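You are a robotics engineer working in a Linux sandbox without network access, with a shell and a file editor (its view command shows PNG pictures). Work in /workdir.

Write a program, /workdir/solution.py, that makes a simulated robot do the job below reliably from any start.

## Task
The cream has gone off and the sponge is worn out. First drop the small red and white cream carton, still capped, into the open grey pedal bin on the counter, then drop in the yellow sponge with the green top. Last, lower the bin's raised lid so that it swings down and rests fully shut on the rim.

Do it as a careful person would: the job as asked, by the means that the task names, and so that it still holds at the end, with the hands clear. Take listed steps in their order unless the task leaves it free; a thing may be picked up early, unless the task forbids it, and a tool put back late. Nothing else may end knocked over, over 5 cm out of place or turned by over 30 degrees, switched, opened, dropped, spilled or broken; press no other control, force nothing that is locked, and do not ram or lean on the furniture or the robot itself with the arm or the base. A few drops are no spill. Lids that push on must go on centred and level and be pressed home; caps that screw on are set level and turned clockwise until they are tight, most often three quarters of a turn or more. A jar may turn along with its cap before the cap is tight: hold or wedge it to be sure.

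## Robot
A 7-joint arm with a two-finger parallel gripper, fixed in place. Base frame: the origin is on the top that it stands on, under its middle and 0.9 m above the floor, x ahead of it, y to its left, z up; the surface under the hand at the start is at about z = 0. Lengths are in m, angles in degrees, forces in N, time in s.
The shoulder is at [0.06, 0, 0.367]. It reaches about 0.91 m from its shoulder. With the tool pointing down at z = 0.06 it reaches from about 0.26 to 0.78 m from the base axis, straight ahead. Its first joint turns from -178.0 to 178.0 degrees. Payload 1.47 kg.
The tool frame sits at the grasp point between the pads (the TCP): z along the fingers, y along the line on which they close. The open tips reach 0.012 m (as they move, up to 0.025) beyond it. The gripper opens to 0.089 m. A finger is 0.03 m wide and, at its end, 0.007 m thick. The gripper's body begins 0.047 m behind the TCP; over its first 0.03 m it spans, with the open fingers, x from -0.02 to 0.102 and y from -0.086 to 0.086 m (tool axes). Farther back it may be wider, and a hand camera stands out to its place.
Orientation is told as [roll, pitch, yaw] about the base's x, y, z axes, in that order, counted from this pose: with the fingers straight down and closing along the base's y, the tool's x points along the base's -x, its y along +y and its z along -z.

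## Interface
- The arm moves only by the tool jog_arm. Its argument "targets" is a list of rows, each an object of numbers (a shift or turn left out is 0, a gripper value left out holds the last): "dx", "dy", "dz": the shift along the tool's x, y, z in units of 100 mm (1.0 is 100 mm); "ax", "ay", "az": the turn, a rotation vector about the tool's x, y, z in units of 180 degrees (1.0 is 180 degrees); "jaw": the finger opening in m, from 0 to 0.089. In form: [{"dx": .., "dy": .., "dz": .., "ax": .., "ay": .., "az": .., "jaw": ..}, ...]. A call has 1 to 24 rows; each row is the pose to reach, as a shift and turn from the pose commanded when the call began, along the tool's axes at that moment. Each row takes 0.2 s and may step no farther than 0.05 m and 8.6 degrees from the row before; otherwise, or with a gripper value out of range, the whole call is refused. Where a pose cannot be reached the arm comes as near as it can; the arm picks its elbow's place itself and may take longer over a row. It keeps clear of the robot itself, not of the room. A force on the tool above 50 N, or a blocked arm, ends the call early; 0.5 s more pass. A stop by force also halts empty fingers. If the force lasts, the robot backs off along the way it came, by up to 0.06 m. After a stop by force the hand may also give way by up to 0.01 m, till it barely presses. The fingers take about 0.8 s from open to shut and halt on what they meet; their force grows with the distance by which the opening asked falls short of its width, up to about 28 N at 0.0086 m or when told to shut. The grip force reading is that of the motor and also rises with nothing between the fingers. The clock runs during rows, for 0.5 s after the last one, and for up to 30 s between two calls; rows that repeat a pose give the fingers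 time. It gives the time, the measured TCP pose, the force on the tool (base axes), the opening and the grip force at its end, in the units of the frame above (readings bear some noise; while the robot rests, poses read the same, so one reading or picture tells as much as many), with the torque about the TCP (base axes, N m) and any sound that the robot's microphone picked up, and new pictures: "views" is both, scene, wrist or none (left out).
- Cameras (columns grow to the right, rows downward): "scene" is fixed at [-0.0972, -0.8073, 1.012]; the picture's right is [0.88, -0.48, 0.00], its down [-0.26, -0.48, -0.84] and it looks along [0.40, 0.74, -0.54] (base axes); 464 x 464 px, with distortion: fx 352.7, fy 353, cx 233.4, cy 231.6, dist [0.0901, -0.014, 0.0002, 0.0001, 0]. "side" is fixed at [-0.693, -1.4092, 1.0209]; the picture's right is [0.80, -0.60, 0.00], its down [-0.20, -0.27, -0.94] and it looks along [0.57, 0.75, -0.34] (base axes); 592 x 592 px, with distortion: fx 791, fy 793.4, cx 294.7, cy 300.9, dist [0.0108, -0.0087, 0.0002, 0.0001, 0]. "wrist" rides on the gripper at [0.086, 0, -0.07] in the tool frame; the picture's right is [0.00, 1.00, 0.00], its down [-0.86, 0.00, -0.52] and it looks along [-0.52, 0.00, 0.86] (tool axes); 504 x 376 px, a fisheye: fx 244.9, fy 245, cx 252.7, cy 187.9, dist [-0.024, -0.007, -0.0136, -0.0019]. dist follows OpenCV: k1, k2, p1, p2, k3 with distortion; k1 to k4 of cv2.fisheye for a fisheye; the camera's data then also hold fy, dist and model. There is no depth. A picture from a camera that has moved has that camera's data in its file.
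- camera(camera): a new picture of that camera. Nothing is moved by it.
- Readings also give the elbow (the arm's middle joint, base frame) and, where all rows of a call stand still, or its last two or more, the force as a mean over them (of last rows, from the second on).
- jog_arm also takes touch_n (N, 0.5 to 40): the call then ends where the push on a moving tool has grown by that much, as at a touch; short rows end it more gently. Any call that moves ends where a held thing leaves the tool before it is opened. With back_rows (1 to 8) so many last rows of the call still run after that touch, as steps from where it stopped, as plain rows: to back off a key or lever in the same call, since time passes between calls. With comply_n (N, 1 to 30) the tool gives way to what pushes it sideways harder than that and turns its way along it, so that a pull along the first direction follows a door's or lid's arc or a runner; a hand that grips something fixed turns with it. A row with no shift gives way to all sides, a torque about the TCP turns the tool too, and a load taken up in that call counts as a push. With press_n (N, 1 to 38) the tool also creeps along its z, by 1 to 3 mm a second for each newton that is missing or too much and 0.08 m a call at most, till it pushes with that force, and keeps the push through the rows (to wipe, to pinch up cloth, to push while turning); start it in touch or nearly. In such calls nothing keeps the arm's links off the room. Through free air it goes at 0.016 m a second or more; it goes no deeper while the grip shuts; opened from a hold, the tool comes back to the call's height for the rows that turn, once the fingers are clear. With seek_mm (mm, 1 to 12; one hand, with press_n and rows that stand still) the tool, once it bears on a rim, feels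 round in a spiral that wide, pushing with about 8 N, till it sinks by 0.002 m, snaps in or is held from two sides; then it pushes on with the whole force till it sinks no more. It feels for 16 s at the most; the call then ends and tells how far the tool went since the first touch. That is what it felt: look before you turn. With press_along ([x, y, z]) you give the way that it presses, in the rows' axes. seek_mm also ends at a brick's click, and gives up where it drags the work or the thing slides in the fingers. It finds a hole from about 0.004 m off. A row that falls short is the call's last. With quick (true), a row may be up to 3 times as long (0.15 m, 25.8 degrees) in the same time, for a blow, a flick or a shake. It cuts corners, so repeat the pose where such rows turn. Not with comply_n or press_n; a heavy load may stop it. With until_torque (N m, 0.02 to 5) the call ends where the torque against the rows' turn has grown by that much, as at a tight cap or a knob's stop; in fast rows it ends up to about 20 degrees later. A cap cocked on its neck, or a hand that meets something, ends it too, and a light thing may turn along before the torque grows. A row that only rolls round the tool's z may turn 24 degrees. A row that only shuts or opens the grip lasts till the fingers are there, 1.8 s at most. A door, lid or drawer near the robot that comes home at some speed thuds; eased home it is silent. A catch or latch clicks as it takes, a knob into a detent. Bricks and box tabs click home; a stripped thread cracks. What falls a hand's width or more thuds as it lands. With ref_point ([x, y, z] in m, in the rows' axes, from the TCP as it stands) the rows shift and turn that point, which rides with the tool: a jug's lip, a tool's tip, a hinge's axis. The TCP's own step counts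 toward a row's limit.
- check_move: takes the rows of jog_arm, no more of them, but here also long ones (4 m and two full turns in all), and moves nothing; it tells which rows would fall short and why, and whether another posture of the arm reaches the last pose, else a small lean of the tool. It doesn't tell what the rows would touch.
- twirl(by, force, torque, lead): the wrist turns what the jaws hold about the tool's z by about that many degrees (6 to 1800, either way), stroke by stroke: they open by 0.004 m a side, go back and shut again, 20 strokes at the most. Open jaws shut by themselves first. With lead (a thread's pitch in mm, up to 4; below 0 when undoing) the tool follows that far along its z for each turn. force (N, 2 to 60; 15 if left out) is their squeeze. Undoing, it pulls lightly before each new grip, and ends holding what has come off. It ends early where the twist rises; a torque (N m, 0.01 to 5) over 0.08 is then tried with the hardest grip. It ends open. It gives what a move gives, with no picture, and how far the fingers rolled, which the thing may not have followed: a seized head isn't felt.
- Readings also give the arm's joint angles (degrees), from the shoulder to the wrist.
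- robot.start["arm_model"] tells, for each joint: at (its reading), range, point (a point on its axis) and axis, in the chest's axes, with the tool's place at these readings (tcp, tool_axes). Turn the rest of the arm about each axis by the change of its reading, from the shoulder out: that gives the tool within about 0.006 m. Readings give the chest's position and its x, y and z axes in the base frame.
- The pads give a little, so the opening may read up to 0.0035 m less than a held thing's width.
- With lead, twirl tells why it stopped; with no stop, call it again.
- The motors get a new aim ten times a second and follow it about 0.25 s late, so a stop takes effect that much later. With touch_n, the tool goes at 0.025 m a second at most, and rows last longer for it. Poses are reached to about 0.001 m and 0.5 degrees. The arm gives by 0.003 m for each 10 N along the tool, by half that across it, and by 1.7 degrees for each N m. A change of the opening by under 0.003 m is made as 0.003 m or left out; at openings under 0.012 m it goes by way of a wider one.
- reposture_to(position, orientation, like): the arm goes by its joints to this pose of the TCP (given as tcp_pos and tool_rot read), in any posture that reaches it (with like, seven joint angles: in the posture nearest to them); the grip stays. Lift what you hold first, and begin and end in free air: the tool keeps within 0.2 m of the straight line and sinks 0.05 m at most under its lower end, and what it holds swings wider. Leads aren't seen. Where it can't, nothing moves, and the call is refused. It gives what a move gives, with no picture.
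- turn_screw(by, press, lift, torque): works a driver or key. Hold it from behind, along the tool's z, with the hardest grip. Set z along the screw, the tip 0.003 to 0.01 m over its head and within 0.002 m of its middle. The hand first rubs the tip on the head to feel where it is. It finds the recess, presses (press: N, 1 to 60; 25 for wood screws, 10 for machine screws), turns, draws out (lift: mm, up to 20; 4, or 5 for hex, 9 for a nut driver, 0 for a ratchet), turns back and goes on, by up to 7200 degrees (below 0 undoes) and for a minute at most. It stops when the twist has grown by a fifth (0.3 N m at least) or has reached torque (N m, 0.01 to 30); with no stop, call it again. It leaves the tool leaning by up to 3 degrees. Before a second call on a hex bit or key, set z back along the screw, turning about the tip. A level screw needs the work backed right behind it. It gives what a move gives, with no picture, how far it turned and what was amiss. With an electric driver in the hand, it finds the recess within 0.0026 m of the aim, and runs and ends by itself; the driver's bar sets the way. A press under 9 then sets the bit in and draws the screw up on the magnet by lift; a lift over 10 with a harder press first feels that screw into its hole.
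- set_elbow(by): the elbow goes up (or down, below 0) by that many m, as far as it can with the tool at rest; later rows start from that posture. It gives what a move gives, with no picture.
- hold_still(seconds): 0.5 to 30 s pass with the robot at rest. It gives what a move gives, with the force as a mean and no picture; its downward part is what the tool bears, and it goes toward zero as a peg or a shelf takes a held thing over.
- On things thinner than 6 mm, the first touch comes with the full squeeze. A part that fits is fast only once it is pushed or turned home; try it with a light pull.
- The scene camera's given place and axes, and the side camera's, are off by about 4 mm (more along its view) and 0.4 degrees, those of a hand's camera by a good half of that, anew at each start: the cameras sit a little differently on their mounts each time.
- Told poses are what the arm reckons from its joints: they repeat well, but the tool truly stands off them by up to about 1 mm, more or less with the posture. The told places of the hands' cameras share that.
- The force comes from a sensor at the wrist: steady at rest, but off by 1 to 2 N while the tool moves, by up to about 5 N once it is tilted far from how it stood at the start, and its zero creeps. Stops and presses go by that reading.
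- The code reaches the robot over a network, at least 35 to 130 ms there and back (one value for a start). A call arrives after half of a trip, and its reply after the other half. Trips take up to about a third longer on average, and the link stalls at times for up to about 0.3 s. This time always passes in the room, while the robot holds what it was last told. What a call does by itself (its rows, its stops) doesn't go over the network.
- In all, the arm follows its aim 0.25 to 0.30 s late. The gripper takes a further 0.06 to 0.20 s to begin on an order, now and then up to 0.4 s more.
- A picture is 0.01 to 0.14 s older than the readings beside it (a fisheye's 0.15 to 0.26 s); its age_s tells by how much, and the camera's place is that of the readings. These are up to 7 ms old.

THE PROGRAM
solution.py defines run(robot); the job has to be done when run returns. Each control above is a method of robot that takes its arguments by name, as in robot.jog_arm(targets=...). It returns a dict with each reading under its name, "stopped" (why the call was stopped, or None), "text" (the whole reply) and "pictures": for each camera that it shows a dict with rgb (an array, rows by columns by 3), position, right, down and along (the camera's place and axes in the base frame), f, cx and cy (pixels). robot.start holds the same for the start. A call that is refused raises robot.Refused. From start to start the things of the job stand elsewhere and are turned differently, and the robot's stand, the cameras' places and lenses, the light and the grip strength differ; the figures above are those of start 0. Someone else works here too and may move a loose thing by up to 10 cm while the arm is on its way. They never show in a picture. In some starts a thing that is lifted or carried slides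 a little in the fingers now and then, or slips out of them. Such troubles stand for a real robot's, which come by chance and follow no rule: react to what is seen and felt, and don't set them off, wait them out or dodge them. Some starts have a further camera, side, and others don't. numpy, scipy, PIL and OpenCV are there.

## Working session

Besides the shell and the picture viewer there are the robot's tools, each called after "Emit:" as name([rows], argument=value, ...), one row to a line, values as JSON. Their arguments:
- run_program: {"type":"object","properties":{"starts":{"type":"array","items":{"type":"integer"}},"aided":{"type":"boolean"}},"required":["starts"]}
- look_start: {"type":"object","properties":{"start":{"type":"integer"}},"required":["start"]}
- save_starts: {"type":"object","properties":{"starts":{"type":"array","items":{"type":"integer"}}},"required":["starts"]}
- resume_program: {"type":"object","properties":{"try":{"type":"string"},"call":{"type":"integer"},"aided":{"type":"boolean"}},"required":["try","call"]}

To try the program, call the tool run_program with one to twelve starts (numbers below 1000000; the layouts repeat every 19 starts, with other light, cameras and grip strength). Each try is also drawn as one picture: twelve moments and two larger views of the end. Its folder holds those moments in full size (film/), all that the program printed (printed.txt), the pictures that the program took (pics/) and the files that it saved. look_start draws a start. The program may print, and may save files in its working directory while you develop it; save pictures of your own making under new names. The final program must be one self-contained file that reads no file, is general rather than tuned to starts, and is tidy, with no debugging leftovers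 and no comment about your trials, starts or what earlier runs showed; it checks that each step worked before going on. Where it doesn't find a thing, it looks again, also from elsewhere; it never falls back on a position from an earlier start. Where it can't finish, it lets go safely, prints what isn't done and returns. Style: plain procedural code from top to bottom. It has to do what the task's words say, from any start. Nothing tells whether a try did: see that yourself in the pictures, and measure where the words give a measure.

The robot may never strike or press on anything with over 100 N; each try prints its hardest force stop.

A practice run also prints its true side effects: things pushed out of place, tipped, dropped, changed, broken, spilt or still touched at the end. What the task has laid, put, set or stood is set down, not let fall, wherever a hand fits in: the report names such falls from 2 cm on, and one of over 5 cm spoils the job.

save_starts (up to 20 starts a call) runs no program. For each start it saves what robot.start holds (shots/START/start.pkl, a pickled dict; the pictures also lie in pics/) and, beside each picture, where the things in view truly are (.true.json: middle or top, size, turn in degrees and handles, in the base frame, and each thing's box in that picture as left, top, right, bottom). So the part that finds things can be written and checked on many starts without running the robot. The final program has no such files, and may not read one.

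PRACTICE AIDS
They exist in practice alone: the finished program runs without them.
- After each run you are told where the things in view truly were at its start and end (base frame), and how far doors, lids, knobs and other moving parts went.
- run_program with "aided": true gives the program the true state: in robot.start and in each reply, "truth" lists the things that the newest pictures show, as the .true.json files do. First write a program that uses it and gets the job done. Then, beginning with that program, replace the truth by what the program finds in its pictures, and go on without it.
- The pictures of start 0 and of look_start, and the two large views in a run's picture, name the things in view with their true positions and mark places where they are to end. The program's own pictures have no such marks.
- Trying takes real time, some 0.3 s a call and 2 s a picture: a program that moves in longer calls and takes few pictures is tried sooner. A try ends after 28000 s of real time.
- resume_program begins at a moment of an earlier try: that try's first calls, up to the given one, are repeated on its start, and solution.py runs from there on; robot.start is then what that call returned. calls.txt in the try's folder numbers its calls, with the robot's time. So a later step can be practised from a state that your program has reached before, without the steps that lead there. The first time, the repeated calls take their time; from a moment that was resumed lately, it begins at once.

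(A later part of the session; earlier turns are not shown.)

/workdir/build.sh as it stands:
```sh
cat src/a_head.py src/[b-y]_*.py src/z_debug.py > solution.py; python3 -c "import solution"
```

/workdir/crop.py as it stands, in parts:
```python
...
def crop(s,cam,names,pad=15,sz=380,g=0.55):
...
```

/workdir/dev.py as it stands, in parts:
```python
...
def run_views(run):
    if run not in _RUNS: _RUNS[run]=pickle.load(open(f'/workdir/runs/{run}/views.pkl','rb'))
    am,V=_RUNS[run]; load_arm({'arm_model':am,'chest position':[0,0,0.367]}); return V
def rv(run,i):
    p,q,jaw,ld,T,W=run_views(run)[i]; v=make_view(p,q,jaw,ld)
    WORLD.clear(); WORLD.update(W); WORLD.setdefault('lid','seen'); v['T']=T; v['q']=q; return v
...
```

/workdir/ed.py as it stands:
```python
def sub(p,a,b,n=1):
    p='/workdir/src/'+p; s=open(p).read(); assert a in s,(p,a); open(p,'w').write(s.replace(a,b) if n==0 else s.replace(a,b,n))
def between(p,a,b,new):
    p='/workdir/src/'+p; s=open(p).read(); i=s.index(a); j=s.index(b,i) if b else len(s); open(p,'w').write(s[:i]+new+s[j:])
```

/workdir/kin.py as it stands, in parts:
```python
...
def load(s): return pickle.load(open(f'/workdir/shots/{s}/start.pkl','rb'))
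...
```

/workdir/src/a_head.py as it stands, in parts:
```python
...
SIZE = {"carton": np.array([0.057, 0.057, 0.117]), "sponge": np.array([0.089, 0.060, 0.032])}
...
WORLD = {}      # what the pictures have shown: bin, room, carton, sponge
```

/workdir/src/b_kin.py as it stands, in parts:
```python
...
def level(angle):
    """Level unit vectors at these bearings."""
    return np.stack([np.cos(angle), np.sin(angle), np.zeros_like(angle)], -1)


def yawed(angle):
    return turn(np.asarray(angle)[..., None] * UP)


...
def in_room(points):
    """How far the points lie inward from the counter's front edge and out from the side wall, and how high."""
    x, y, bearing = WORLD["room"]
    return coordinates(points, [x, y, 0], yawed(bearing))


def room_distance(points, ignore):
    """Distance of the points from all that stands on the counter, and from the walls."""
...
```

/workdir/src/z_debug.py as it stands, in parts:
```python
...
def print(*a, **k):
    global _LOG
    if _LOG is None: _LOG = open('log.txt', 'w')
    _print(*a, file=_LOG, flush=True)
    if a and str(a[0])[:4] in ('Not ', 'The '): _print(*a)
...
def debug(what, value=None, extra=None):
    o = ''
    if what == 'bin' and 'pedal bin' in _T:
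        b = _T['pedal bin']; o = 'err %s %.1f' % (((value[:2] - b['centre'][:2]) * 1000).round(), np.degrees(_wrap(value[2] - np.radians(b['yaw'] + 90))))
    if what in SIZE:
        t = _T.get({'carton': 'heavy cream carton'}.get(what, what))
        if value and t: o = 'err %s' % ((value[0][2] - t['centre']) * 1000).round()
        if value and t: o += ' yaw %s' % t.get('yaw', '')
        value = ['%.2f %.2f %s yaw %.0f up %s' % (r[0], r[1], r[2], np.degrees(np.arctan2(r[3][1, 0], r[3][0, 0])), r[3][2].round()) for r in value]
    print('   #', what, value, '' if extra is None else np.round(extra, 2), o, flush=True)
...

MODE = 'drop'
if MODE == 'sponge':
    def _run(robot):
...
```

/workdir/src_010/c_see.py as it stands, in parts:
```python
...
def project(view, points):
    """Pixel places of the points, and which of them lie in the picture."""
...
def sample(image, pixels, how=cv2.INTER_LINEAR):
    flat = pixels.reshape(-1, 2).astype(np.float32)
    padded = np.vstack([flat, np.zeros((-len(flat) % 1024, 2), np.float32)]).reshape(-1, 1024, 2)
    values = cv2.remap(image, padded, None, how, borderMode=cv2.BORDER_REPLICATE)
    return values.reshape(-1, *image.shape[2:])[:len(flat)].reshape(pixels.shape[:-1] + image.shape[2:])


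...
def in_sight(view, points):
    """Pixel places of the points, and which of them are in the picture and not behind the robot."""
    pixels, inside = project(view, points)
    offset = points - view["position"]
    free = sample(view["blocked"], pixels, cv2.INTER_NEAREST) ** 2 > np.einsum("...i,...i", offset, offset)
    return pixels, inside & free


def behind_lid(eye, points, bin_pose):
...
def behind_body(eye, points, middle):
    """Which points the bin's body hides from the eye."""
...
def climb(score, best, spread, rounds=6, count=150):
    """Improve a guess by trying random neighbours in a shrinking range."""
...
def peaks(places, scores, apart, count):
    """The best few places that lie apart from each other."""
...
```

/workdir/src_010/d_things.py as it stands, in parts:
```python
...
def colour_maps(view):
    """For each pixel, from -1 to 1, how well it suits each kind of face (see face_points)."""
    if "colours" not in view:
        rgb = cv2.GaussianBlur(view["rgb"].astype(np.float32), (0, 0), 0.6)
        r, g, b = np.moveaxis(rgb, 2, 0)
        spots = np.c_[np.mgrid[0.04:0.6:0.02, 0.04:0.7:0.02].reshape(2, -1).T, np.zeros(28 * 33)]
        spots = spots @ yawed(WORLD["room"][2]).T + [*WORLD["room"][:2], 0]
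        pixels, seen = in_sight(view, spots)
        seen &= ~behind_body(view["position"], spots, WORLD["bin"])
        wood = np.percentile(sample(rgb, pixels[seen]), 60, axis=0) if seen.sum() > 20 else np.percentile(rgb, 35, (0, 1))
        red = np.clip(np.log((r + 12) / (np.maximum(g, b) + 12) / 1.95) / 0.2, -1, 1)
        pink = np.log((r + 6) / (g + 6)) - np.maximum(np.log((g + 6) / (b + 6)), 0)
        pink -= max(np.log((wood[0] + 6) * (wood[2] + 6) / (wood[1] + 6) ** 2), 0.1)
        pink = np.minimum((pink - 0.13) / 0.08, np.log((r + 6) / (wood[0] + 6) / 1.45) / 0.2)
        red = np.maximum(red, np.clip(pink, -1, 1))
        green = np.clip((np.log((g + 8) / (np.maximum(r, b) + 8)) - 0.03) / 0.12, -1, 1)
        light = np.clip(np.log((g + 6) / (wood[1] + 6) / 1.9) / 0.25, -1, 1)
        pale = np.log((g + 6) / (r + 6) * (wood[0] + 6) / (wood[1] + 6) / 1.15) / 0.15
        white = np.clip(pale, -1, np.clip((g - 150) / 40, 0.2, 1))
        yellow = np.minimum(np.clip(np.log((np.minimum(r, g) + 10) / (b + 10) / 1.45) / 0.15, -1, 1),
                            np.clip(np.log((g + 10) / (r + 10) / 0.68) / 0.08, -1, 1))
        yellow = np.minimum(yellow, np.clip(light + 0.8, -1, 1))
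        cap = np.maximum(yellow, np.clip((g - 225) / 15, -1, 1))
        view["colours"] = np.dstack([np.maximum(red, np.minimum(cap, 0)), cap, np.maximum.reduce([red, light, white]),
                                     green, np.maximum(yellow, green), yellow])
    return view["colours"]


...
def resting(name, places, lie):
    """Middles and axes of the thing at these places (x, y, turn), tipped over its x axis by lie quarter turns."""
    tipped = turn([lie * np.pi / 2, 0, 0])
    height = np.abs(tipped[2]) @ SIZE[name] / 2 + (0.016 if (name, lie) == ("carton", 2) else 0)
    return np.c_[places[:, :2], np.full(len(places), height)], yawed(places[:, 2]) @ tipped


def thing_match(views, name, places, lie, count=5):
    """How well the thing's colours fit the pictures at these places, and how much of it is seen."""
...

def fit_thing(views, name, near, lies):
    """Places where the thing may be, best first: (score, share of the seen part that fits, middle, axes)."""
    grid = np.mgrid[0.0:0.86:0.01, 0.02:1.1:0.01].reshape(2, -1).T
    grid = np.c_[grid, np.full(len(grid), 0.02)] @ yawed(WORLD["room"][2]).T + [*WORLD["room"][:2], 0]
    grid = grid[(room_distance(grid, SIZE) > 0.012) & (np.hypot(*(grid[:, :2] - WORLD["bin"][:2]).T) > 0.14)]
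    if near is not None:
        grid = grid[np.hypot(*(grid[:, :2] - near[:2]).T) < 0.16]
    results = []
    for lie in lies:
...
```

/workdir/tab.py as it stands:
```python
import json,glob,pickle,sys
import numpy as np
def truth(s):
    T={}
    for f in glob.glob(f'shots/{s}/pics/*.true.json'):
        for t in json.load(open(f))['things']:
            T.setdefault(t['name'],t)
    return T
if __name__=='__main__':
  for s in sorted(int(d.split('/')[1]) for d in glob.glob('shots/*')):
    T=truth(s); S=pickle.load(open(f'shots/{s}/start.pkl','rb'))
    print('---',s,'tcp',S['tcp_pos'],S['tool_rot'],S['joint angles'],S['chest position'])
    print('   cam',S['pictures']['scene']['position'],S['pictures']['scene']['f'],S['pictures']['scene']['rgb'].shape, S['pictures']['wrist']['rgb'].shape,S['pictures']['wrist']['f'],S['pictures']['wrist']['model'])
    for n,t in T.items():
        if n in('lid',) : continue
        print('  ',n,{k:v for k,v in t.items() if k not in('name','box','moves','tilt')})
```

```bash
cd /workdir; for s in 50 51 56; do echo "== $s"; tac runs/012_start$s/log.txt | sed '/FORCED/q' | tac | grep -v "cam\| jog" | sed 's/F \[.*gap/gap/' | cut -c1-190 | head -36; done
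```

```text
== 50
FORCED DROP [-0.051 -0.628  0.325]
   # sponge ['0.00 0.00 [ 0.256 -0.839  0.016] yaw 151 up [0. 0. 1.]', '0.00 0.00 [ 0.206 -0.819  0.03 ] yaw 154 up [0. 1. 0.]'] 0.55 err [ 475. -110.  900.] yaw 
55 rep t144/454 [-0.058 -0.594  0.47 ] gap 0.0887/0 dev 9 cl 0.043 
   # sponge ['0.00 0.00 [ 0.461 -0.22   0.016] yaw 40 up [ 0.  0. -1.]', '0.00 0.00 [ 0.526 -0.146  0.016] yaw 40 up [ 0.  0. -1.]'] 0.55 err [680. 509. 900.] yaw 
57 rep t147/461 [-0.048 -0.649  0.513] gap 0.0887/0 dev 5 cl 0.044 
   # sponge [] 0.55 
59 rep t150/467 [-0.026 -0.448  0.562] gap 0.0887/0 dev 2 cl 0.050 
   # sponge ['-0.24 -0.39 [ 0.621 -0.13   0.016] yaw 53 up [ 0.  0. -1.]', '-0.36 -0.56 [ 0.551 -0.282  0.016] yaw 17 up [ 0.  0. -1.]'] 0.55 err [840. 599. 900.] yaw 
61 rep t153/474 [ 0.168 -0.521  0.601] gap 0.0887/0 dev 7 cl 0.034 
62 rep t155/477 [ 0.277 -0.544  0.586] gap 0.0887/0 dev 2 cl 0.054 
   # sponge ['0.00 0.00 [ 0.079 -0.841  0.016] yaw 0 up [0. 0. 1.]', '0.00 0.00 [ 0.239 -0.872  0.016] yaw 0 up [0. 0. 1.]'] 0.55 err [ 298. -112.  900.] yaw 
64 rep t158/484 [ 0.341 -0.427  0.468] gap 0.0887/0 dev 9 cl 0.044 
   # sponge ['0.00 0.00 [ 0.099 -0.851  0.016] yaw 0 up [0. 0. 1.]', '0.00 0.00 [ 0.169 -0.901  0.016] yaw 0 up [0. 0. 1.]'] 0.55 err [ 318. -122.  900.] yaw 
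66 rep t163/495 [ 0.38  -0.212  0.418] gap 0.0887/0 dev 16 cl 0.044 
   # sponge ['-0.27 -0.41 [ 0.327 -0.726  0.016] yaw 171 up [0. 0. 1.]', '-0.88 -0.75 [ 0.473 -0.294  0.016] yaw 137 up [ 0.  0. -1.]'] 0.55 err [546.   3. 900.] yaw 
Not done: drop the sponge into the bin, shut the lid
== 51
FORCED DROP [-0.024 -0.316  0.277]
   # sponge ['-0.09 -0.38 [ 0.306 -0.51   0.03 ] yaw 75 up [0. 1. 0.]', '-0.61 -0.90 [ 0.31  -0.513  0.016] yaw 22 up [0. 0. 1.]'] 0.55 err [ 396. -210.   14.] yaw 
55 rep t136/412 [-0.039 -0.348  0.323] gap 0.0889/0 dev 9 cl 0.056 
   # sponge ['-0.14 -0.09 [-0.104 -0.321  0.016] yaw 164 up [ 0.  0. -1.]', '-0.21 -0.14 [-0.092 -0.324  0.016] yaw -16 up [ 0.  0. -1.]'] 0.55 err [-14. -21.   0.] yaw 
57 rep t139/428 [-0.041 -0.355  0.321] gap 0.0889/0 dev 5 cl 0.060 
   # sponge ['0.00 0.00 [ 0.681 -0.269  0.016] yaw 8 up [ 0.  0. -1.]', '-0.18 -0.12 [-0.099 -0.31   0.016] yaw 78 up [ 0.  0. -1.]'] 0.55 err [771.  31.   0.] yaw 
59 rep t143/438 [-0.062 -0.467  0.457] gap 0.0889/0 dev 8 cl 0.050 
   # sponge ['0.39 0.49 [-0.088 -0.321  0.016] yaw 167 up [ 0.  0. -1.]', '0.34 0.38 [-0.095 -0.3    0.016] yaw 74 up [ 0.  0. -1.]'] 0.55 err [  2. -21.   0.] yaw 
61 rep t147/455 [-0.021 -0.383  0.593] gap 0.0889/0 dev 4 cl 0.065 
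62 rep t148/457 [ 0.211 -0.427  0.631] gap 0.0889/0 dev 6 cl 0.075 
63 rep t150/459 [ 0.345 -0.356  0.419] gap 0.0889/0 dev 3 cl 0.069 
   # sponge ['0.03 0.10 [-0.193 -0.292  0.016] yaw 46 up [ 0.  0. -1.]', '0.02 0.02 [-0.178 -0.369  0.016] yaw 145 up [ 0.  0. -1.]'] 0.55 err [-103.    8.    0.] yaw 
65 rep t156/473 [ 0.37  -0.135  0.323] gap 0.0889/0 dev 12 cl 0.057 
   # sponge ['-0.43 -0.35 [ 0.637 -0.014  0.016] yaw 20 up [ 0.  0. -1.]', '-0.97 -0.71 [ 0.491 -0.269  0.016] yaw 112 up [ 0.  0. -1.]'] 0.55 err [727. 286.   0.] yaw 
67 rep t160/487 [ 0.31  -0.501  0.458] gap 0.0889/0 dev 4 cl 0.085 
   # sponge [] 0.55 
Not done: drop the sponge into the bin, shut the lid
== 56
FORCED DROP [ 0.255 -0.371  0.323]
   # sponge ['0.86 0.34 [ 0.292 -0.217  0.03 ] yaw 26 up [0. 1. 0.]', '0.85 0.34 [ 0.292 -0.216  0.03 ] yaw 27 up [0. 1. 0.]'] 0.55 err [-0. -2. -3.] yaw 
55 rep t136/409 [ 0.292 -0.343  0.323] gap 0.0888/0 dev 2 cl 0.085 
   # sponge ['0.16 0.12 [ 0.291 -0.208  0.03 ] yaw 29 up [0. 1. 0.]', '0.14 0.16 [-0.168 -0.246  0.016] yaw 92 up [ 0.  0. -1.]'] 0.55 err [-1.  7. -3.] yaw 
57 rep t141/434 [ 0.379 -0.308  0.363] gap 0.0888/0 dev 1 cl 0.066 
   # sponge ['0.19 0.22 [-0.173 -0.158  0.016] yaw 88 up [ 0.  0. -1.]', '0.19 0.22 [-0.173 -0.157  0.016] yaw 86 up [ 0.  0. -1.]'] 0.55 err [-465.   57.  -17.] yaw 
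59 rep t146/454 [ 0.066 -0.373  0.333] gap 0.0888/0 dev 3 cl 0.067 
   # sponge ['0.20 0.17 [-0.175 -0.626  0.016] yaw 92 up [ 0.  0. -1.]', '0.20 0.17 [-0.175 -0.607  0.016] yaw 91 up [ 0.  0. -1.]'] 0.55 err [-467. -411.  -17.] yaw 
61 rep t150/470 [ 0.32  -0.467  0.434] gap 0.0888/0 dev 3 cl 0.054 
   # sponge ['0.26 0.31 [-0.186 -0.353  0.016] yaw 89 up [ 0.  0. -1.]', '0.25 0.31 [-0.184 -0.345  0.016] yaw 90 up [ 0.  0. -1.]'] 0.55 err [-478. -138.  -17.] yaw 
63 rep t156/489 [ 0.433 -0.178  0.505] gap 0.0888/0 dev 1 cl 0.057 
64 rep t158/491 [0.362 0.036 0.449] gap 0.0888/0 dev 3 cl 0.053 
   # sponge ['0.73 0.78 [ 0.285 -0.212  0.03 ] yaw 25 up [0. 1. 0.]', '0.73 0.78 [ 0.285 -0.212  0.03 ] yaw 25 up [0. 1. 0.]'] 0.55 err [-7.  3. -3.] yaw 
66 rep t165/507 [ 0.275 -0.217  0.137] gap 0.0888/0 dev 7 cl 0.065 
   # sponge ['0.46 0.19 [ 0.294 -0.216  0.03 ] yaw 27 up [0. 1. 0.]', '-0.23 -0.11 [ 0.32  -0.206  0.03 ] yaw -153 up [0. 1. 0.]'] 0.35 err [ 2. -1. -3.] yaw 
   # sponge ['1.03 0.27 [ 0.289 -0.219  0.03 ] yaw 26 up [0. 1. 0.]', '1.03 0.27 [ 0.292 -0.219  0.03 ] yaw 22 up [0. 1. 0.]'] 0.55 err [-3. -4. -3.] yaw 
71 rep t175/535 [ 0.317 -0.193  0.322] gap 0.0888/0 dev 7 cl 0.081 
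   # sponge ['0.25 0.22 [ 0.289 -0.219  0.03 ] yaw 27 up [0. 1. 0.]', '0.10 0.09 [ 0.301 -0.214  0.03 ] yaw 26 up [0. 1. 0.]'] 0.55 err [-3. -4. -3.] yaw 
73 rep t180/545 [ 0.362 -0.304  0.383] gap 0.0888/0 dev 6 cl 0.081 
   # sponge ['0.20 0.24 [-0.173 -0.212  0.016] yaw 97 up [ 0.  0. -1.]', '0.19 0.24 [-0.174 -0.159  0.016] yaw 89 up [ 0.  0. -1.]'] 0.55 err [-465.    3.  -17.] yaw 
75 rep t184/555 [0.369 0.02  0.469] gap 0.0888/0 dev 3 cl 0.070 
   # sponge ['0.33 0.36 [ 0.288 -0.215  0.03 ] yaw 25 up [0. 1. 0.]', '0.33 0.36 [ 0.288 -0.216  0.03 ] yaw 26 up [0. 1. 0.]'] 0.55 err [-4. -0. -3.] yaw 
77 rep t189/565 [ 0.29  -0.209  0.546] gap 0.0888/0 dev 10 cl 0.080 
78 rep t191/567 [ 0.067 -0.338  0.578] gap 0.0888/0 dev 3 cl 0.069 
   # sponge ['0.34 0.54 [ 0.288 -0.223  0.03 ] yaw 21 up [0. 1. 0.]', '0.34 0.54 [ 0.288 -0.222  0.03 ] yaw 21 up [0. 1. 0.]'] 0.55 err [-4. -8. -3.] yaw 
80 rep t196/579 [ 0.289 -0.478  0.593] gap 0.0888/0 dev 10 cl 0.082 
   # sponge ['0.22 0.31 [-0.189 -0.252  0.016] yaw 124 up [ 0.  0. -1.]', '0.22 0.31 [-0.19  -0.252  0.016] yaw 122 up [ 0.  0. -1.]'] 0.55 err [-481.  -37.  -17.] yaw 
82 rep t201/593 [ 0.077 -0.559  0.537] gap 0.0888/0 dev 5 cl 0.075 
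   # sponge ['0.00 0.00 [-0.008 -0.741  0.016] yaw 92 up [0. 0. 1.]', '0.00 0.00 [ 0.022 -0.803  0.016] yaw 5 up [0. 0. 1.]'] 0.55 err [-300. -526.  -17.] yaw 
Not done: drop the sponge into the bin, shut the lid
```

```bash
cd /workdir && for s in 50 51 52 53 55 56 57 58; do echo "== $s"; grep "FORCED\|# carton\|# sponge\|stopped\|DRIFT\|SWIVEL" runs/012_start$s/log.txt | sed -n '/FORCED/,$p' | head -7| sed "s/', '.*'\]/'/" | cut -c1-150 ; done
```

```text
== 50
FORCED DROP [ 0.39  -0.509  0.335]
   # carton ['1.95 0.62 [ 0.46  -0.456  0.029] yaw -33 up [0. 1. 0.]' 0.55 err [ -1. -12.  -3.] yaw 147.0
   # carton ['2.40 0.83 [ 0.462 -0.454  0.029] yaw 146 up [0. 1. 0.]' 0.35 err [  1. -10.  -3.] yaw 147.0
   # sponge ['4.89 0.98 [ 0.035 -0.404  0.016] yaw 84 up [0. 0. 1.]' 0.35 err [4. 2. 0.] yaw 
FORCED DROP [-0.051 -0.628  0.325]
   # sponge ['0.00 0.00 [ 0.256 -0.839  0.016] yaw 151 up [0. 0. 1.]' 0.55 err [ 475. -110.  900.] yaw 
   # sponge ['0.00 0.00 [ 0.461 -0.22   0.016] yaw 40 up [ 0.  0. -1.]' 0.55 err [680. 509. 900.] yaw 
== 51
FORCED DROP [ 0.204 -0.225  0.279]
   # carton ['5.78 0.81 [ 0.179 -0.199  0.059] yaw -13 up [0. 0. 1.]' 0.55 err [ 0.  0. -8.] yaw -104.0
   # carton ['2.73 0.53 [ 0.177 -0.201  0.059] yaw -11 up [0. 0. 1.]' 0.35 err [-2. -2. -8.] yaw -104.0
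   # sponge ['4.99 0.98 [ 0.01  -0.274  0.016] yaw 83 up [0. 0. 1.]' 0.35 err [ 1. -1.  0.] yaw 
FORCED DROP [-0.024 -0.316  0.277]
   # sponge ['-0.09 -0.38 [ 0.306 -0.51   0.03 ] yaw 75 up [0. 1. 0.]' 0.55 err [ 396. -210.   14.] yaw 
   # sponge ['-0.14 -0.09 [-0.104 -0.321  0.016] yaw 164 up [ 0.  0. -1.]' 0.55 err [-14. -21.   0.] yaw 
== 52
FORCED DROP [ 0.372 -0.359  0.31 ]
   # carton ['2.17 0.33 [ 0.381 -0.354  0.059] yaw 69 up [0. 0. 1.]' 0.55 err [ 3. -1. -8.] yaw 153.0
   # carton ['1.69 0.69 [ 0.378 -0.347  0.059] yaw 53 up [0. 0. 1.]' 0.55 err [ 0.  6. -8.] yaw 153.0
   # carton ['2.47 0.46 [ 0.375 -0.349  0.059] yaw 61 up [0. 0. 1.]' 0.35 err [-3.  4. -8.] yaw 153.0
   # sponge ['5.01 0.99 [ 0.097 -0.276  0.016] yaw 23 up [0. 0. 1.]' 0.35 err [-1. -1.  0.] yaw 
FORCED DROP [ 0.024 -0.374  0.166]
   # sponge ['6.42 0.90 [ 0.024 -0.384  0.016] yaw 35 up [0. 0. 1.]' 0.55 err [ 5. -1.  0.] yaw 
== 53
FORCED DROP [ 0.311 -0.469  0.34 ]
   # carton ['2.81 0.76 [ 0.382 -0.525  0.029] yaw 55 up [0. 1. 0.]' 0.55 err [-7.  3.  1.] yaw -127.0
   # carton ['2.85 0.98 [ 0.385 -0.525  0.029] yaw 53 up [0. 1. 0.]' 0.35 err [-4.  3.  1.] yaw -127.0
   # sponge ['5.20 0.99 [-0.001 -0.318  0.016] yaw 26 up [0. 0. 1.]' 0.35 err [5. 1. 0.] yaw 
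FORCED DROP [ 0.353 -0.46   0.265]
   # sponge ['4.58 0.79 [ 0.369 -0.458  0.016] yaw 35 up [0. 0. 1.]' 0.55 err [ 3. -1.  0.] yaw 
   # sponge ['5.24 1.00 [ 0.366 -0.457  0.016] yaw 36 up [0. 0. 1.]' 0.35 err [ 0. -0.  0.] yaw 
== 55
FORCED DROP [0.065 0.277 0.302]
   # carton ['3.64 0.94 [0.064 0.349 0.029] yaw 172 up [0. 1. 0.]' 0.55 err [ 1. -6.  1.] yaw -94.0
   # carton ['2.76 0.95 [0.062 0.348 0.029] yaw 172 up [0. 1. 0.]' 0.35 err [-1. -7.  1.] yaw -94.0
   # sponge ['5.12 0.99 [0.325 0.181 0.016] yaw 119 up [0. 0. 1.]' 0.35 err [2. 2. 0.] yaw 
FORCED DROP [0.433 0.346 0.338]
   # sponge ['5.14 0.95 [0.406 0.445 0.016] yaw 11 up [0. 0. 1.]' 0.55 err [ 2. -3.  0.] yaw 
   # sponge ['4.86 0.96 [0.403 0.446 0.016] yaw 9 up [0. 0. 1.]' 0.35 err [-1. -2.  0.] yaw 
== 56
FORCED DROP [ 0.17  -0.419  0.256]
   # carton ['5.80 0.83 [ 0.166 -0.417  0.059] yaw 2 up [0. 0. 1.]' 0.55 err [ 3. -1. -8.] yaw -176.0
   # carton ['5.15 0.97 [ 0.166 -0.416  0.059] yaw 3 up [0. 0. 1.]' 0.35 err [ 3. -0. -8.] yaw -176.0
   # sponge ['5.26 1.00 [ 0.049 -0.289  0.016] yaw 162 up [0. 0. 1.]' 0.35 err [-3. -1.  0.] yaw 
   # sponge ['5.14 1.00 [ 0.05  -0.289  0.016] yaw 162 up [0. 0. 1.]' 0.35 err [-2. -1.  0.] yaw 
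FORCED DROP [ 0.255 -0.371  0.323]
   # sponge ['0.86 0.34 [ 0.292 -0.217  0.03 ] yaw 26 up [0. 1. 0.]' 0.55 err [-0. -2. -3.] yaw 
== 57
FORCED DROP [0.316 0.194 0.331]
   # carton ['4.88 0.83 [0.315 0.201 0.059] yaw 3 up [0. 0. 1.]' 0.55 err [-4.  2. -8.] yaw 4.0
   # carton ['4.62 0.88 [0.314 0.202 0.059] yaw 94 up [0. 0. 1.]' 0.35 err [-5.  3. -8.] yaw 4.0
   # sponge ['4.83 0.98 [ 0.15  -0.241  0.016] yaw 122 up [0. 0. 1.]' 0.35 err [-1.  6.  0.] yaw 
FORCED DROP [ 0.207 -0.297  0.155]
   # sponge ['6.30 0.94 [ 0.197 -0.282  0.016] yaw 121 up [0. 0. 1.]' 0.55 err [-2.  5.  0.] yaw 
   # sponge ['5.28 1.00 [ 0.202 -0.282  0.016] yaw 120 up [0. 0. 1.]' 0.35 err [3. 5. 0.] yaw 
== 58
FORCED DROP [ 0.265 -0.204  0.323]
   # carton ['1.67 0.83 [ 0.213 -0.299  0.029] yaw 154 up [0. 1. 0.]' 0.55 err [5. 7. 1.] yaw 154.0
   # carton ['2.88 0.99 [ 0.213 -0.298  0.029] yaw -27 up [0. 1. 0.]' 0.35 err [5. 8. 1.] yaw 154.0
   # sponge ['5.12 1.00 [ 0.028 -0.587  0.016] yaw 95 up [0. 0. 1.]' 0.35 err [-1.  3.  0.] yaw 
FORCED DROP [-0.032 -0.63   0.349]
   # sponge ['0.70 0.51 [-0.087 -0.722  0.03 ] yaw -100 up [0. 1. 0.]' 0.55 err [ -8.  -6. -18.] yaw 
   # sponge ['0.57 0.60 [-0.081 -0.723  0.03 ] yaw 75 up [0. 1. 0.]' 0.55 err [ -2.  -7. -18.] yaw 
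```

```bash
cd /workdir && for s in 51 56 58; do echo $s; tac runs/012_start$s/log.txt | sed '/FORCED/q' | tac | grep "cam wrist" | awk '{printf $5" "}'; echo; done; cat > t7.py <<'EOF'
from dev import *
import ast
ims=[]
for run,idx in ast.literal_eval(sys.argv[1]):
    for i in idx:
        v=rv(run,i); c=np.array(v['T']['sponge']['centre']); px,ok=project(v,c[None]); u,w=px[0].astype(int)
        m=colour_maps(v); r=int(v['f']*0.09/np.linalg.norm(c-v['position']))
        box=(u-r,w-r,u+r,w+r)
        a=Image.fromarray(v['rgb']).crop(box).resize((200,200)); b=Image.fromarray(((m[...,3:]+1)*127).astype('uint8')).crop(box).resize((200,200))
        res=fit_thing([v],'sponge',c,(0,1,2))
        ImageDraw.Draw(a).text((2,2),f'{run[4:]} {i}',fill=(255,255,255))
        im=Image.new('RGB',(200,400)); im.paste(a,(0,0)); im.paste(b,(0,200)); ims.append(im)
        print(run,i,'rgb',v['rgb'][max(w-1,0):w+2,max(u-1,0):u+2].reshape(-1,3).mean(0).round() if ok[0] else None,[(round(r[0],2),round(r[1],2),((r[2]-c)*1000).round(),r[3][2].round()) for r in res[:2]])
W=Image.new('RGB',(200*min(len(ims),8),400*((len(ims)+7)//8)))
for k,im in enumerate(ims): W.paste(im,(200*(k%8),400*(k//8)))
W.save('pics/m.png')
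EOF
```

```text
51
13 16 17 18 19 20 21 
56
14 17 18 19 20 21 22 23 26 27 28 29 30 31 
58
13 16 17 18 20 22 23 26 
```

```bash
cd /workdir && OMP_NUM_THREADS=1 timeout 400 python3 t7.py "[('012_start51',(13,16,17,18,19)),('012_start56',(14,17,18,21,22,23,26,28)),('012_start58',(13,16,17))]"
```

```text
012_start51 13 rgb [236. 231. 212.] [(np.float64(0.12), np.float64(0.1), array([-125.,  200.,    0.]), array([ 0.,  0., -1.])), (np.float64(-0.81), np.float64(-0.48), array([-63., -26.,   0.]), array([ 0.,  0., -1.]))]
012_start51 16 rgb [233. 220. 154.] [(np.float64(-0.1), np.float64(-0.06), array([-8., -9.,  0.]), array([ 0.,  0., -1.])), (np.float64(-0.21), np.float64(-0.14), array([ -2., -24.,   0.]), array([ 0.,  0., -1.]))]
012_start51 17 rgb [255. 246. 176.] [(np.float64(-0.17), np.float64(-0.12), array([ -9., -10.,   0.]), array([ 0.,  0., -1.])), (np.float64(-0.3), np.float64(-0.2), array([-17., -29.,   0.]), array([ 0.,  0., -1.]))]
012_start51 18 rgb [252. 233. 149.] [(np.float64(0.38), np.float64(0.47), array([  2., -20.,   0.]), array([ 0.,  0., -1.])), (np.float64(0.34), np.float64(0.38), array([-2., -5.,  0.]), array([ 0.,  0., -1.]))]
012_start51 19 rgb [49. 34. 12.] [(np.float64(0.02), np.float64(0.06), array([-103.,    9.,    0.]), array([ 0.,  0., -1.])), (np.float64(0.01), np.float64(0.02), array([-88., -70.,   0.]), array([ 0.,  0., -1.]))]
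012_start56 14 rgb [254. 254. 229.] [(np.float64(0.19), np.float64(0.14), array([-3., -7., -3.]), array([0., 1., 0.])), (np.float64(0.0), np.float64(0.0), array([-119.,  -20.,  -17.]), array([ 0.,  0., -1.]))]
012_start56 17 rgb [207. 206. 135.] [(np.float64(0.17), np.float64(0.12), array([-1.,  7., -3.]), array([0., 1., 0.])), (np.float64(0.02), np.float64(0.02), array([-5., -8., -3.]), array([0., 1., 0.]))]
012_start56 18 rgb [156. 181. 111.] [(np.float64(0.02), np.float64(0.02), array([ 3., -4., -3.]), array([0., 1., 0.])), (np.float64(-0.08), np.float64(-0.07), array([12.,  0., -3.]), array([0., 1., 0.]))]
012_start56 21 rgb [232. 219. 130.] [(np.float64(0.73), np.float64(0.78), array([-7.,  2., -3.]), array([0., 1., 0.])), (np.float64(0.64), np.float64(0.69), array([-15.,  -2.,  -3.]), array([0., 1., 0.]))]
012_start56 22 rgb [242. 239. 219.] [(np.float64(0.44), np.float64(0.19), array([ 2., -1., -3.]), array([0., 1., 0.])), (np.float64(-0.23), np.float64(-0.11), array([28., 10., -3.]), array([0., 1., 0.]))]
012_start56 23 rgb [234. 233. 214.] [(np.float64(0.45), np.float64(0.19), array([ 3., -1., -3.]), array([0., 1., 0.])), (np.float64(0.41), np.float64(0.17), array([ 3., -1., -3.]), array([0., 1., 0.]))]
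012_start56 26 rgb [249. 241. 164.] [(np.float64(0.25), np.float64(0.22), array([-2., -5., -3.]), array([0., 1., 0.])), (np.float64(0.2), np.float64(0.17), array([ 1., -4., -3.]), array([0., 1., 0.]))]
012_start56 28 rgb [255. 251. 175.] [(np.float64(0.33), np.float64(0.36), array([-4., -1., -3.]), array([0., 1., 0.])), (np.float64(0.23), np.float64(0.26), array([ 5.,  8., -3.]), array([0., 1., 0.]))]
012_start58 13 rgb [220. 174.  70.] [(np.float64(0.69), np.float64(0.59), array([ -6.,   6., -18.]), array([0., 1., 0.])), (np.float64(0.69), np.float64(0.59), array([ -6.,   5., -18.]), array([0., 1., 0.]))]
012_start58 16 rgb [242. 190.  78.] [(np.float64(0.57), np.float64(0.6), array([ -2.,  -7., -18.]), array([0., 1., 0.])), (np.float64(-0.0), np.float64(-0.0), array([ -2.,  -4., -32.]), array([ 0.,  0., -1.]))]
012_start58 17 rgb [235. 197.  94.] [(np.float64(2.29), np.float64(0.96), array([-12., -21., -18.]), array([0., 1., 0.])), (np.float64(2.28), np.float64(0.99), array([ -0., -14., -18.]), array([0., 1., 0.]))]
```

View /workdir/pics/m.png

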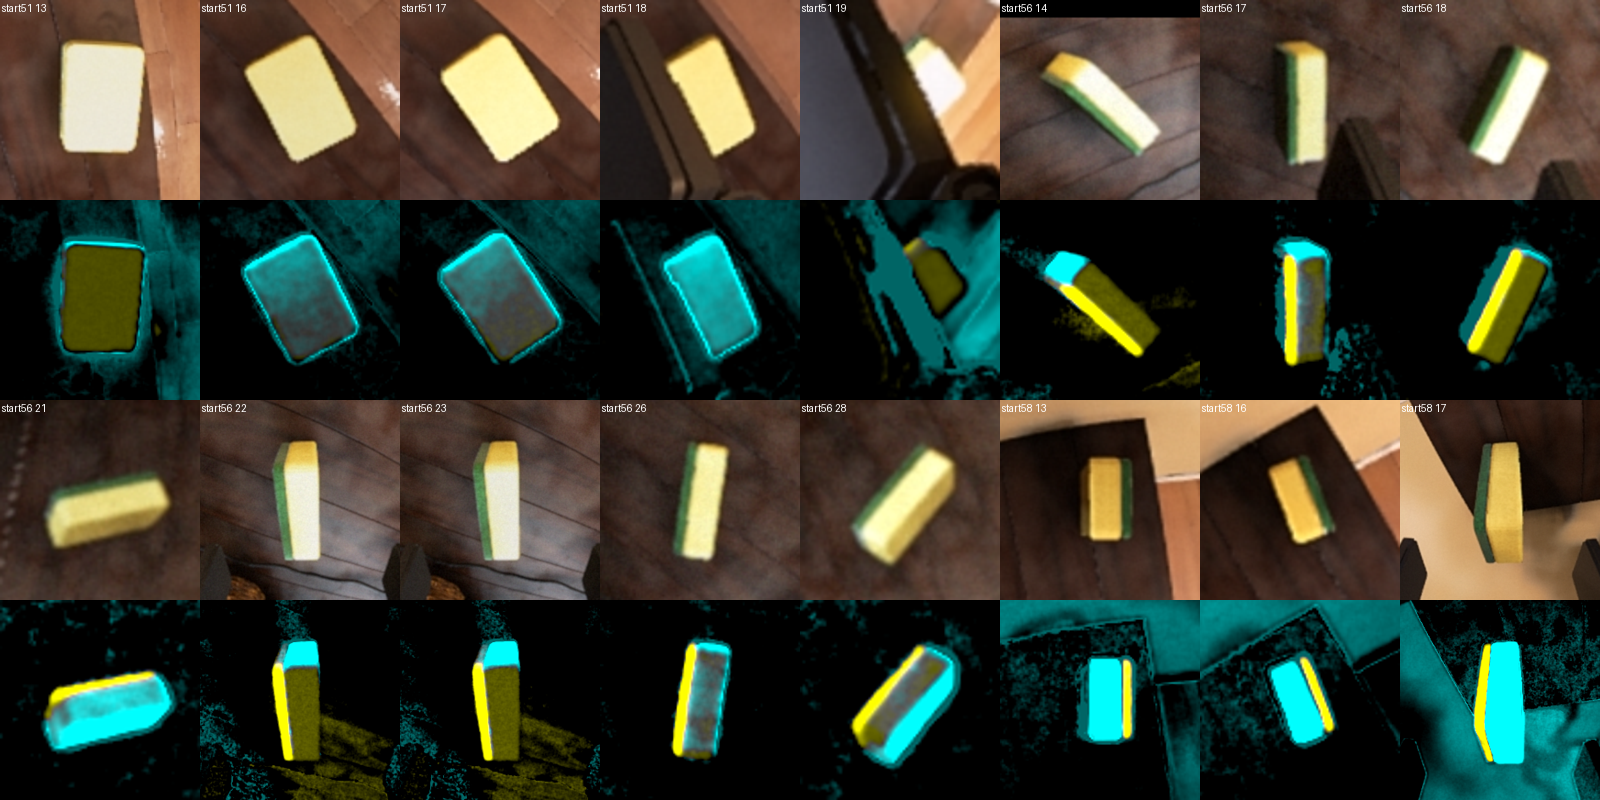

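```bash
cd /workdir && cat > /tmp/e4.py <<'EOF'
import sys; sys.path.insert(0,'/workdir')
from ed import *
sub('d_things.py','''        cap = np.maximum(yellow, np.clip((g - 225) / 15, -1, 1))
''','''        cap = np.maximum(yellow, np.clip((g - 225) / 15, -1, 1))
        bleached = np.minimum.reduce([(g - 175) / 25, (g - 0.86 * r) / 12, (g - b - 4) / 8])
        yellow = np.maximum(yellow, np.minimum(bleached, 1))
''')
between('d_things.py','def fit_thing',None,'''def spill(views, middle):
    """How much of the ground round a place is as yellow as an upturned sponge, from 0 to 1."""
    ring, found = middle + 0.075 * level(np.arange(24) * np.pi / 12), [0]
    for view in views:
        pixels, seen = in_sight(view, ring)
        found.append(np.mean(seen & (sample(colour_maps(view)[..., 5].copy(), pixels) > 0.1)))
    return max(found)


def fit_thing(views, name, near, lies):
    """Places where the thing may be, best first: (score, share of the seen part that fits, middle, axes)."""
    grid = np.mgrid[0.0:0.86:0.01, 0.02:1.1:0.01].reshape(2, -1).T
    grid = np.c_[grid, np.full(len(grid), 0.02)] @ yawed(WORLD["room"][2]).T + [*WORLD["room"][:2], 0]
    grid = grid[(room_distance(grid, SIZE) > 0.012) & (np.hypot(*(grid[:, :2] - WORLD["bin"][:2]).T) > 0.14)]
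    if near is not None:
        grid = grid[np.hypot(*(grid[:, :2] - near[:2]).T) < 0.16]
    results = []
    for lie in lies if len(grid) else []:
        middles, _ = resting(name, grid, lie)
        key = 0 if name == "carton" else 5 if lie == 2 else 3
        hint = np.zeros(len(grid))
        for view in views:
            middle = grid.mean(0) if near is None else near
            width = view["f"] * (0.03 if lie == 0 else 0.07) / np.linalg.norm(view["position"] - middle)
            nearby = cv2.blur((colour_maps(view)[..., key] > 0.2).astype(np.float32), (int(width) + 1,) * 2)
            pixels, seen = in_sight(view, middles * [1, 1, 2 if lie == 0 else 1])
            hint += np.sqrt(np.maximum(sample(nearby, pixels), 0)) * seen
        turns = np.arange(0, np.pi * (2 if lie == 1 else 0.5 if name == "carton" else 1), np.pi / 8)
        offsets = np.mgrid[-2:3, -2:3].reshape(2, -1).T * (0.008 if lie == 0 else 0.018)
        for place in peaks(np.c_[grid[:, :2], hint], hint, 0.07, 4 if near is None else 2):
            if place[2] < 0.15:
                continue
            trials = np.array([[*(place[:2] + offset), angle] for offset in offsets for angle in turns])
            best = trials[thing_match(views, name, trials, lie, 4)[0].argmax()]
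            best, _ = climb(lambda p: thing_match(views, name, p, lie, 6)[0], best, [.008, .008, .2], 4, 50)
            best, _ = climb(lambda p: thing_match(views, name, p, lie, 14)[0], best, [.002, .002, .06], 3, 30)
            score, amount = (value[0] for value in thing_match(views, name, best[None], lie, 14))
            middle, axes = (value[0] for value in resting(name, best[None], lie))
            if name == "sponge" and lie:
                score -= 2 * amount * spill(views, middle)
            if np.hypot(*(grid - middle)[:, :2].T).min() < 0.015:
                results.append((score * (0.8 if lie else 1), score / max(amount, 0.3), middle, axes))
    return sorted(results, key=lambda result: -result[0])


''')
EOF
python3 /tmp/e4.py; cat > t8.py <<'EOF'
from dev import *
for run in sys.argv[1:]:
    V=run_views(run)
    for i in range(len(V)):
        p,q,jaw,ld,T,W=V[i]
        if p.get('model')!='fisheye' or 'room' not in W or ld is not None: continue
        v=rv(run,i); c=np.array(T['sponge']['centre']) if 'sponge' in T else np.zeros(3)
        res=fit_thing([v],'sponge',None,(0,1,2))
        if not res: continue
        r=res[0]; e=np.linalg.norm((r[2]-c)[:2])
        vis=in_sight(v,c[None])[1][0] and not behind_body(v['position'],c[None],WORLD['bin'])[0] and not behind_lid(v['position'],c[None],WORLD['bin'])[0] and c[2]>0 and np.hypot(*(c[:2]-WORLD['bin'][:2]))>.13
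        acc=r[0]>=.15 and r[1]>=.55
        if acc or vis or (r[0]>.15 and r[1]>.35): print(run[4:],i,'vis' if vis else '---','ACC' if acc else '   ','FALSE' if e>.03 else 'ok','%.2f %.2f'%r[:2],r[3][2].round(),(1000*(r[2]-c)).round(),flush=True)
EOF
export OMP_NUM_THREADS=1 OPENBLAS_NUM_THREADS=1; (timeout 550 python3 t8.py 012_start51 012_start50 012_start58 > o0.txt 2>&1 &  timeout 550 python3 t8.py 012_start56 010_start22 012_start53 > o1.txt 2>&1; wait); cat o0.txt o1.txt
```

```text
start51 3 vis ACC ok 1.37 0.96 [0. 0. 1.] [-6. -6.  0.]
start51 4 vis ACC ok 3.53 0.91 [0. 0. 1.] [-1. -4.  0.]
start51 5 vis ACC ok 2.35 0.93 [0. 0. 1.] [ 0. -4.  0.]
start51 8 vis ACC ok 3.07 0.91 [0. 0. 1.] [-0. -5.  0.]
start51 12 vis ACC ok 4.99 0.98 [0. 0. 1.] [ 1. -1.  0.]
start51 13 vis ACC ok 1.76 1.00 [ 0.  0. -1.] [-0. -3.  0.]
start51 16 vis ACC ok 1.47 1.00 [ 0.  0. -1.] [-1. -5.  0.]
start51 17 vis ACC ok 1.49 1.00 [ 0.  0. -1.] [-3. -4.  0.]
start51 18 vis ACC ok 0.66 0.82 [ 0.  0. -1.] [  3. -16.   0.]
start50 3 vis ACC ok 1.30 0.98 [0. 0. 1.] [ 8. -3.  0.]
start50 4 vis ACC ok 2.07 0.97 [0. 0. 1.] [7. 2. 0.]
start50 5 vis ACC ok 1.60 0.98 [0. 0. 1.] [7. 4. 0.]
start50 12 vis ACC ok 4.89 0.98 [0. 0. 1.] [3. 1. 0.]
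start58 3 vis ACC ok 1.17 0.92 [0. 0. 1.] [3. 3. 0.]
start58 8 vis ACC ok 1.10 0.63 [0. 0. 1.] [-3.  3.  0.]
start58 12 vis ACC ok 5.12 1.00 [0. 0. 1.] [0. 2. 0.]
start58 13 vis ACC ok 0.74 0.64 [0. 1. 0.] [ -8.  -7. -18.]
start58 16 vis ACC ok 0.58 0.60 [0. 1. 0.] [ -2.  -7. -18.]
start58 17 vis     ok 0.75 0.33 [0. 1. 0.] [  1. -16. -18.]
start56 3 vis ACC ok 1.54 1.00 [0. 0. 1.] [-0. -5.  0.]
start56 4 vis ACC ok 3.43 0.98 [0. 0. 1.] [2. 0. 0.]
start56 5 vis ACC ok 3.03 0.99 [0. 0. 1.] [1. 0. 0.]
start56 8 vis ACC ok 3.55 0.98 [0. 0. 1.] [ 3. -0.  0.]
start56 12 vis ACC ok 5.26 1.00 [0. 0. 1.] [-3. -2.  0.]
start56 13 vis ACC ok 5.14 1.00 [0. 0. 1.] [-3. -1.  0.]
start56 14 vis ACC ok 1.15 0.83 [0. 1. 0.] [ 2.  2. -3.]
start56 17 vis ACC ok 0.85 0.61 [0. 1. 0.] [-1.  7. -3.]
start56 18 vis     ok 0.56 0.49 [0. 1. 0.] [-1. -4. -3.]
start56 19 ---     FALSE 0.38 0.40 [ 0.  0. -1.] [ 121. -319.  -17.]
start56 20 vis     FALSE 0.19 0.29 [ 0.  0. -1.] [100.  26. -17.]
start56 21 vis ACC ok 0.89 0.96 [0. 1. 0.] [-7.  3. -3.]
start56 22 vis ACC ok 2.07 0.88 [0. 1. 0.] [ 3.  1. -3.]
start56 23 vis ACC ok 2.24 0.95 [0. 1. 0.] [ 3.  1. -3.]
start56 26 vis ACC ok 1.11 0.97 [0. 1. 0.] [-0. -3. -3.]
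start56 27 vis     ok 0.60 0.54 [0. 1. 0.] [-0. -4. -3.]
start56 28 vis ACC ok 0.88 0.97 [0. 1. 0.] [-1.  1. -3.]
start56 29 vis ACC ok 0.59 0.92 [0. 1. 0.] [-1. -4. -3.]
start56 30 vis     ok 0.33 0.39 [0. 1. 0.] [ 2.  9. -3.]
start56 31 vis     FALSE 0.00 0.00 [0. 0. 1.] [-294. -515.  -17.]
start22 3 vis ACC ok 1.01 0.91 [0. 0. 1.] [-8. -6.  0.]
start22 4 vis     ok 0.97 0.35 [0. 0. 1.] [-10. -11.   0.]
start22 8 vis ACC ok 4.42 0.98 [0. 0. 1.] [-3. -1.  0.]
start53 3 vis ACC ok 1.41 0.96 [0. 0. 1.] [-5.  2.  0.]
start53 4 --- ACC ok 0.81 0.82 [0. 0. 1.] [-8. 12.  0.]
start53 5 vis ACC ok 1.03 0.88 [0. 0. 1.] [-16.  10.   0.]
start53 12 vis ACC ok 5.20 0.99 [0. 0. 1.] [ 6. -0.  0.]
start53 13 vis ACC ok 3.20 1.00 [0. 0. 1.] [2. 1. 0.]
start53 16 vis ACC ok 5.24 1.00 [0. 0. 1.] [0. 0. 0.]
```

```bash
cd /workdir && python3 - <<'EOF'
import sys; sys.path.insert(0,'/workdir')
from ed import *
sub('d_things.py','''            if name == "sponge" and lie:
                score -= 2 * amount * spill(views, middle)''','''            if name == "sponge":
                score -= lie * amount * spill(views, middle)''')
import pickle,glob,numpy as np
for d in sorted(glob.glob('runs/0*/views.pkl')):
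    try: am,V=pickle.load(open(d,'rb'))
    except Exception as e: print(d,'err'); continue
    o=[]
    for k in ('heavy cream carton','sponge','pedal bin'):
        prev=None
        for i,v in enumerate(V):
            if len(v)<5 or k not in v[4]: continue
            c=np.array(v[4][k]['centre'])
            if prev is not None and np.linalg.norm(c-prev)>0.012:
                if c[2]<0.2 and v[3] is None and np.linalg.norm(c-prev)<0.15: o.append((k,i,(c-prev).round(3).tolist()))
                break
            prev=c
    if o: print(d,o)
EOF
```

```text
runs/007_start4/views.pkl [('heavy cream carton', 5, [-0.004, -0.014, 0.0])]
runs/007_start9/views.pkl [('pedal bin', 9, [-0.014, 0.007, 0.0])]
runs/009_start28/views.pkl [('heavy cream carton', 9, [0.004, -0.019, 0.0])]
runs/010_start46/views.pkl [('heavy cream carton', 5, [0.023, 0.033, 0.0])]
runs/012_start51/views.pkl [('heavy cream carton', 5, [0.014, -0.002, 0.0]), ('sponge', 13, [-0.099, -0.027, 0.0])]
runs/012_start52/views.pkl [('heavy cream carton', 5, [0.051, -0.036, 0.0]), ('sponge', 14, [-0.079, -0.108, 0.0])]
runs/012_start55/views.pkl [('heavy cream carton', 5, [0.014, 0.1, -0.039])]
runs/012_start56/views.pkl [('heavy cream carton', 5, [-0.019, -0.003, 0.0])]
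runs/012_start57/views.pkl [('heavy cream carton', 5, [-0.063, 0.111, 0.0]), ('sponge', 13, [0.048, -0.04, 0.0])]
runs/012_start58/views.pkl [('heavy cream carton', 5, [0.058, -0.124, -0.039])]
```

```bash
cd /workdir && python3 - <<'EOF'
import sys; sys.path.insert(0,'/workdir')
from ed import *
sub('z_debug.py',"MODE = 'drop'\n","MODE = 'shift'\n")
open('/workdir/src/z_debug.py','a').write('''
if MODE == 'shift':
    _pick = pick; _shifted = set()
    def pick(robot, name):
        rng = np.random.default_rng(int(abs(robot.start['tcp_pos'][0] * 1e4 + robot.start['joint angles'][0] * 10)) + len(_shifted))
        if name not in _shifted:
            _shifted.add(name)
            for _ in range(30):
                m = WORLD[name][0] + 0.1 * level(np.array(rng.uniform(0, 7)))
                if room_distance(m[None], [name])[0] > 0.07 and np.hypot(*m[:2]) > 0.26 and in_room(m[None])[0][0] > 0.06: break
            print('FAKE SHIFT', name, m - WORLD[name][0])
            WORLD[name] = (m, yawed(np.array(rng.uniform(-.4, .4))) @ WORLD[name][1])
        ok = _pick(robot, name)
        if ok and name == 'carton' and 'bin' not in _shifted and rng.uniform() < 0.6:
            _shifted.add('bin')
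            for _ in range(30):
                d = 0.08 * level(np.array(rng.uniform(0, 7)))
                if in_room((np.r_[WORLD['bin'][:2], 0] + d)[None])[1][0] > 0.15: break
            print('FAKE SHIFT bin', d, 'back', d @ level(WORLD['bin'][2]))
            WORLD['bin'] = WORLD['bin'] + [*d[:2], 0, 0]
        return ok
''')
EOF
sh build.sh
```

```text
(no output)
```

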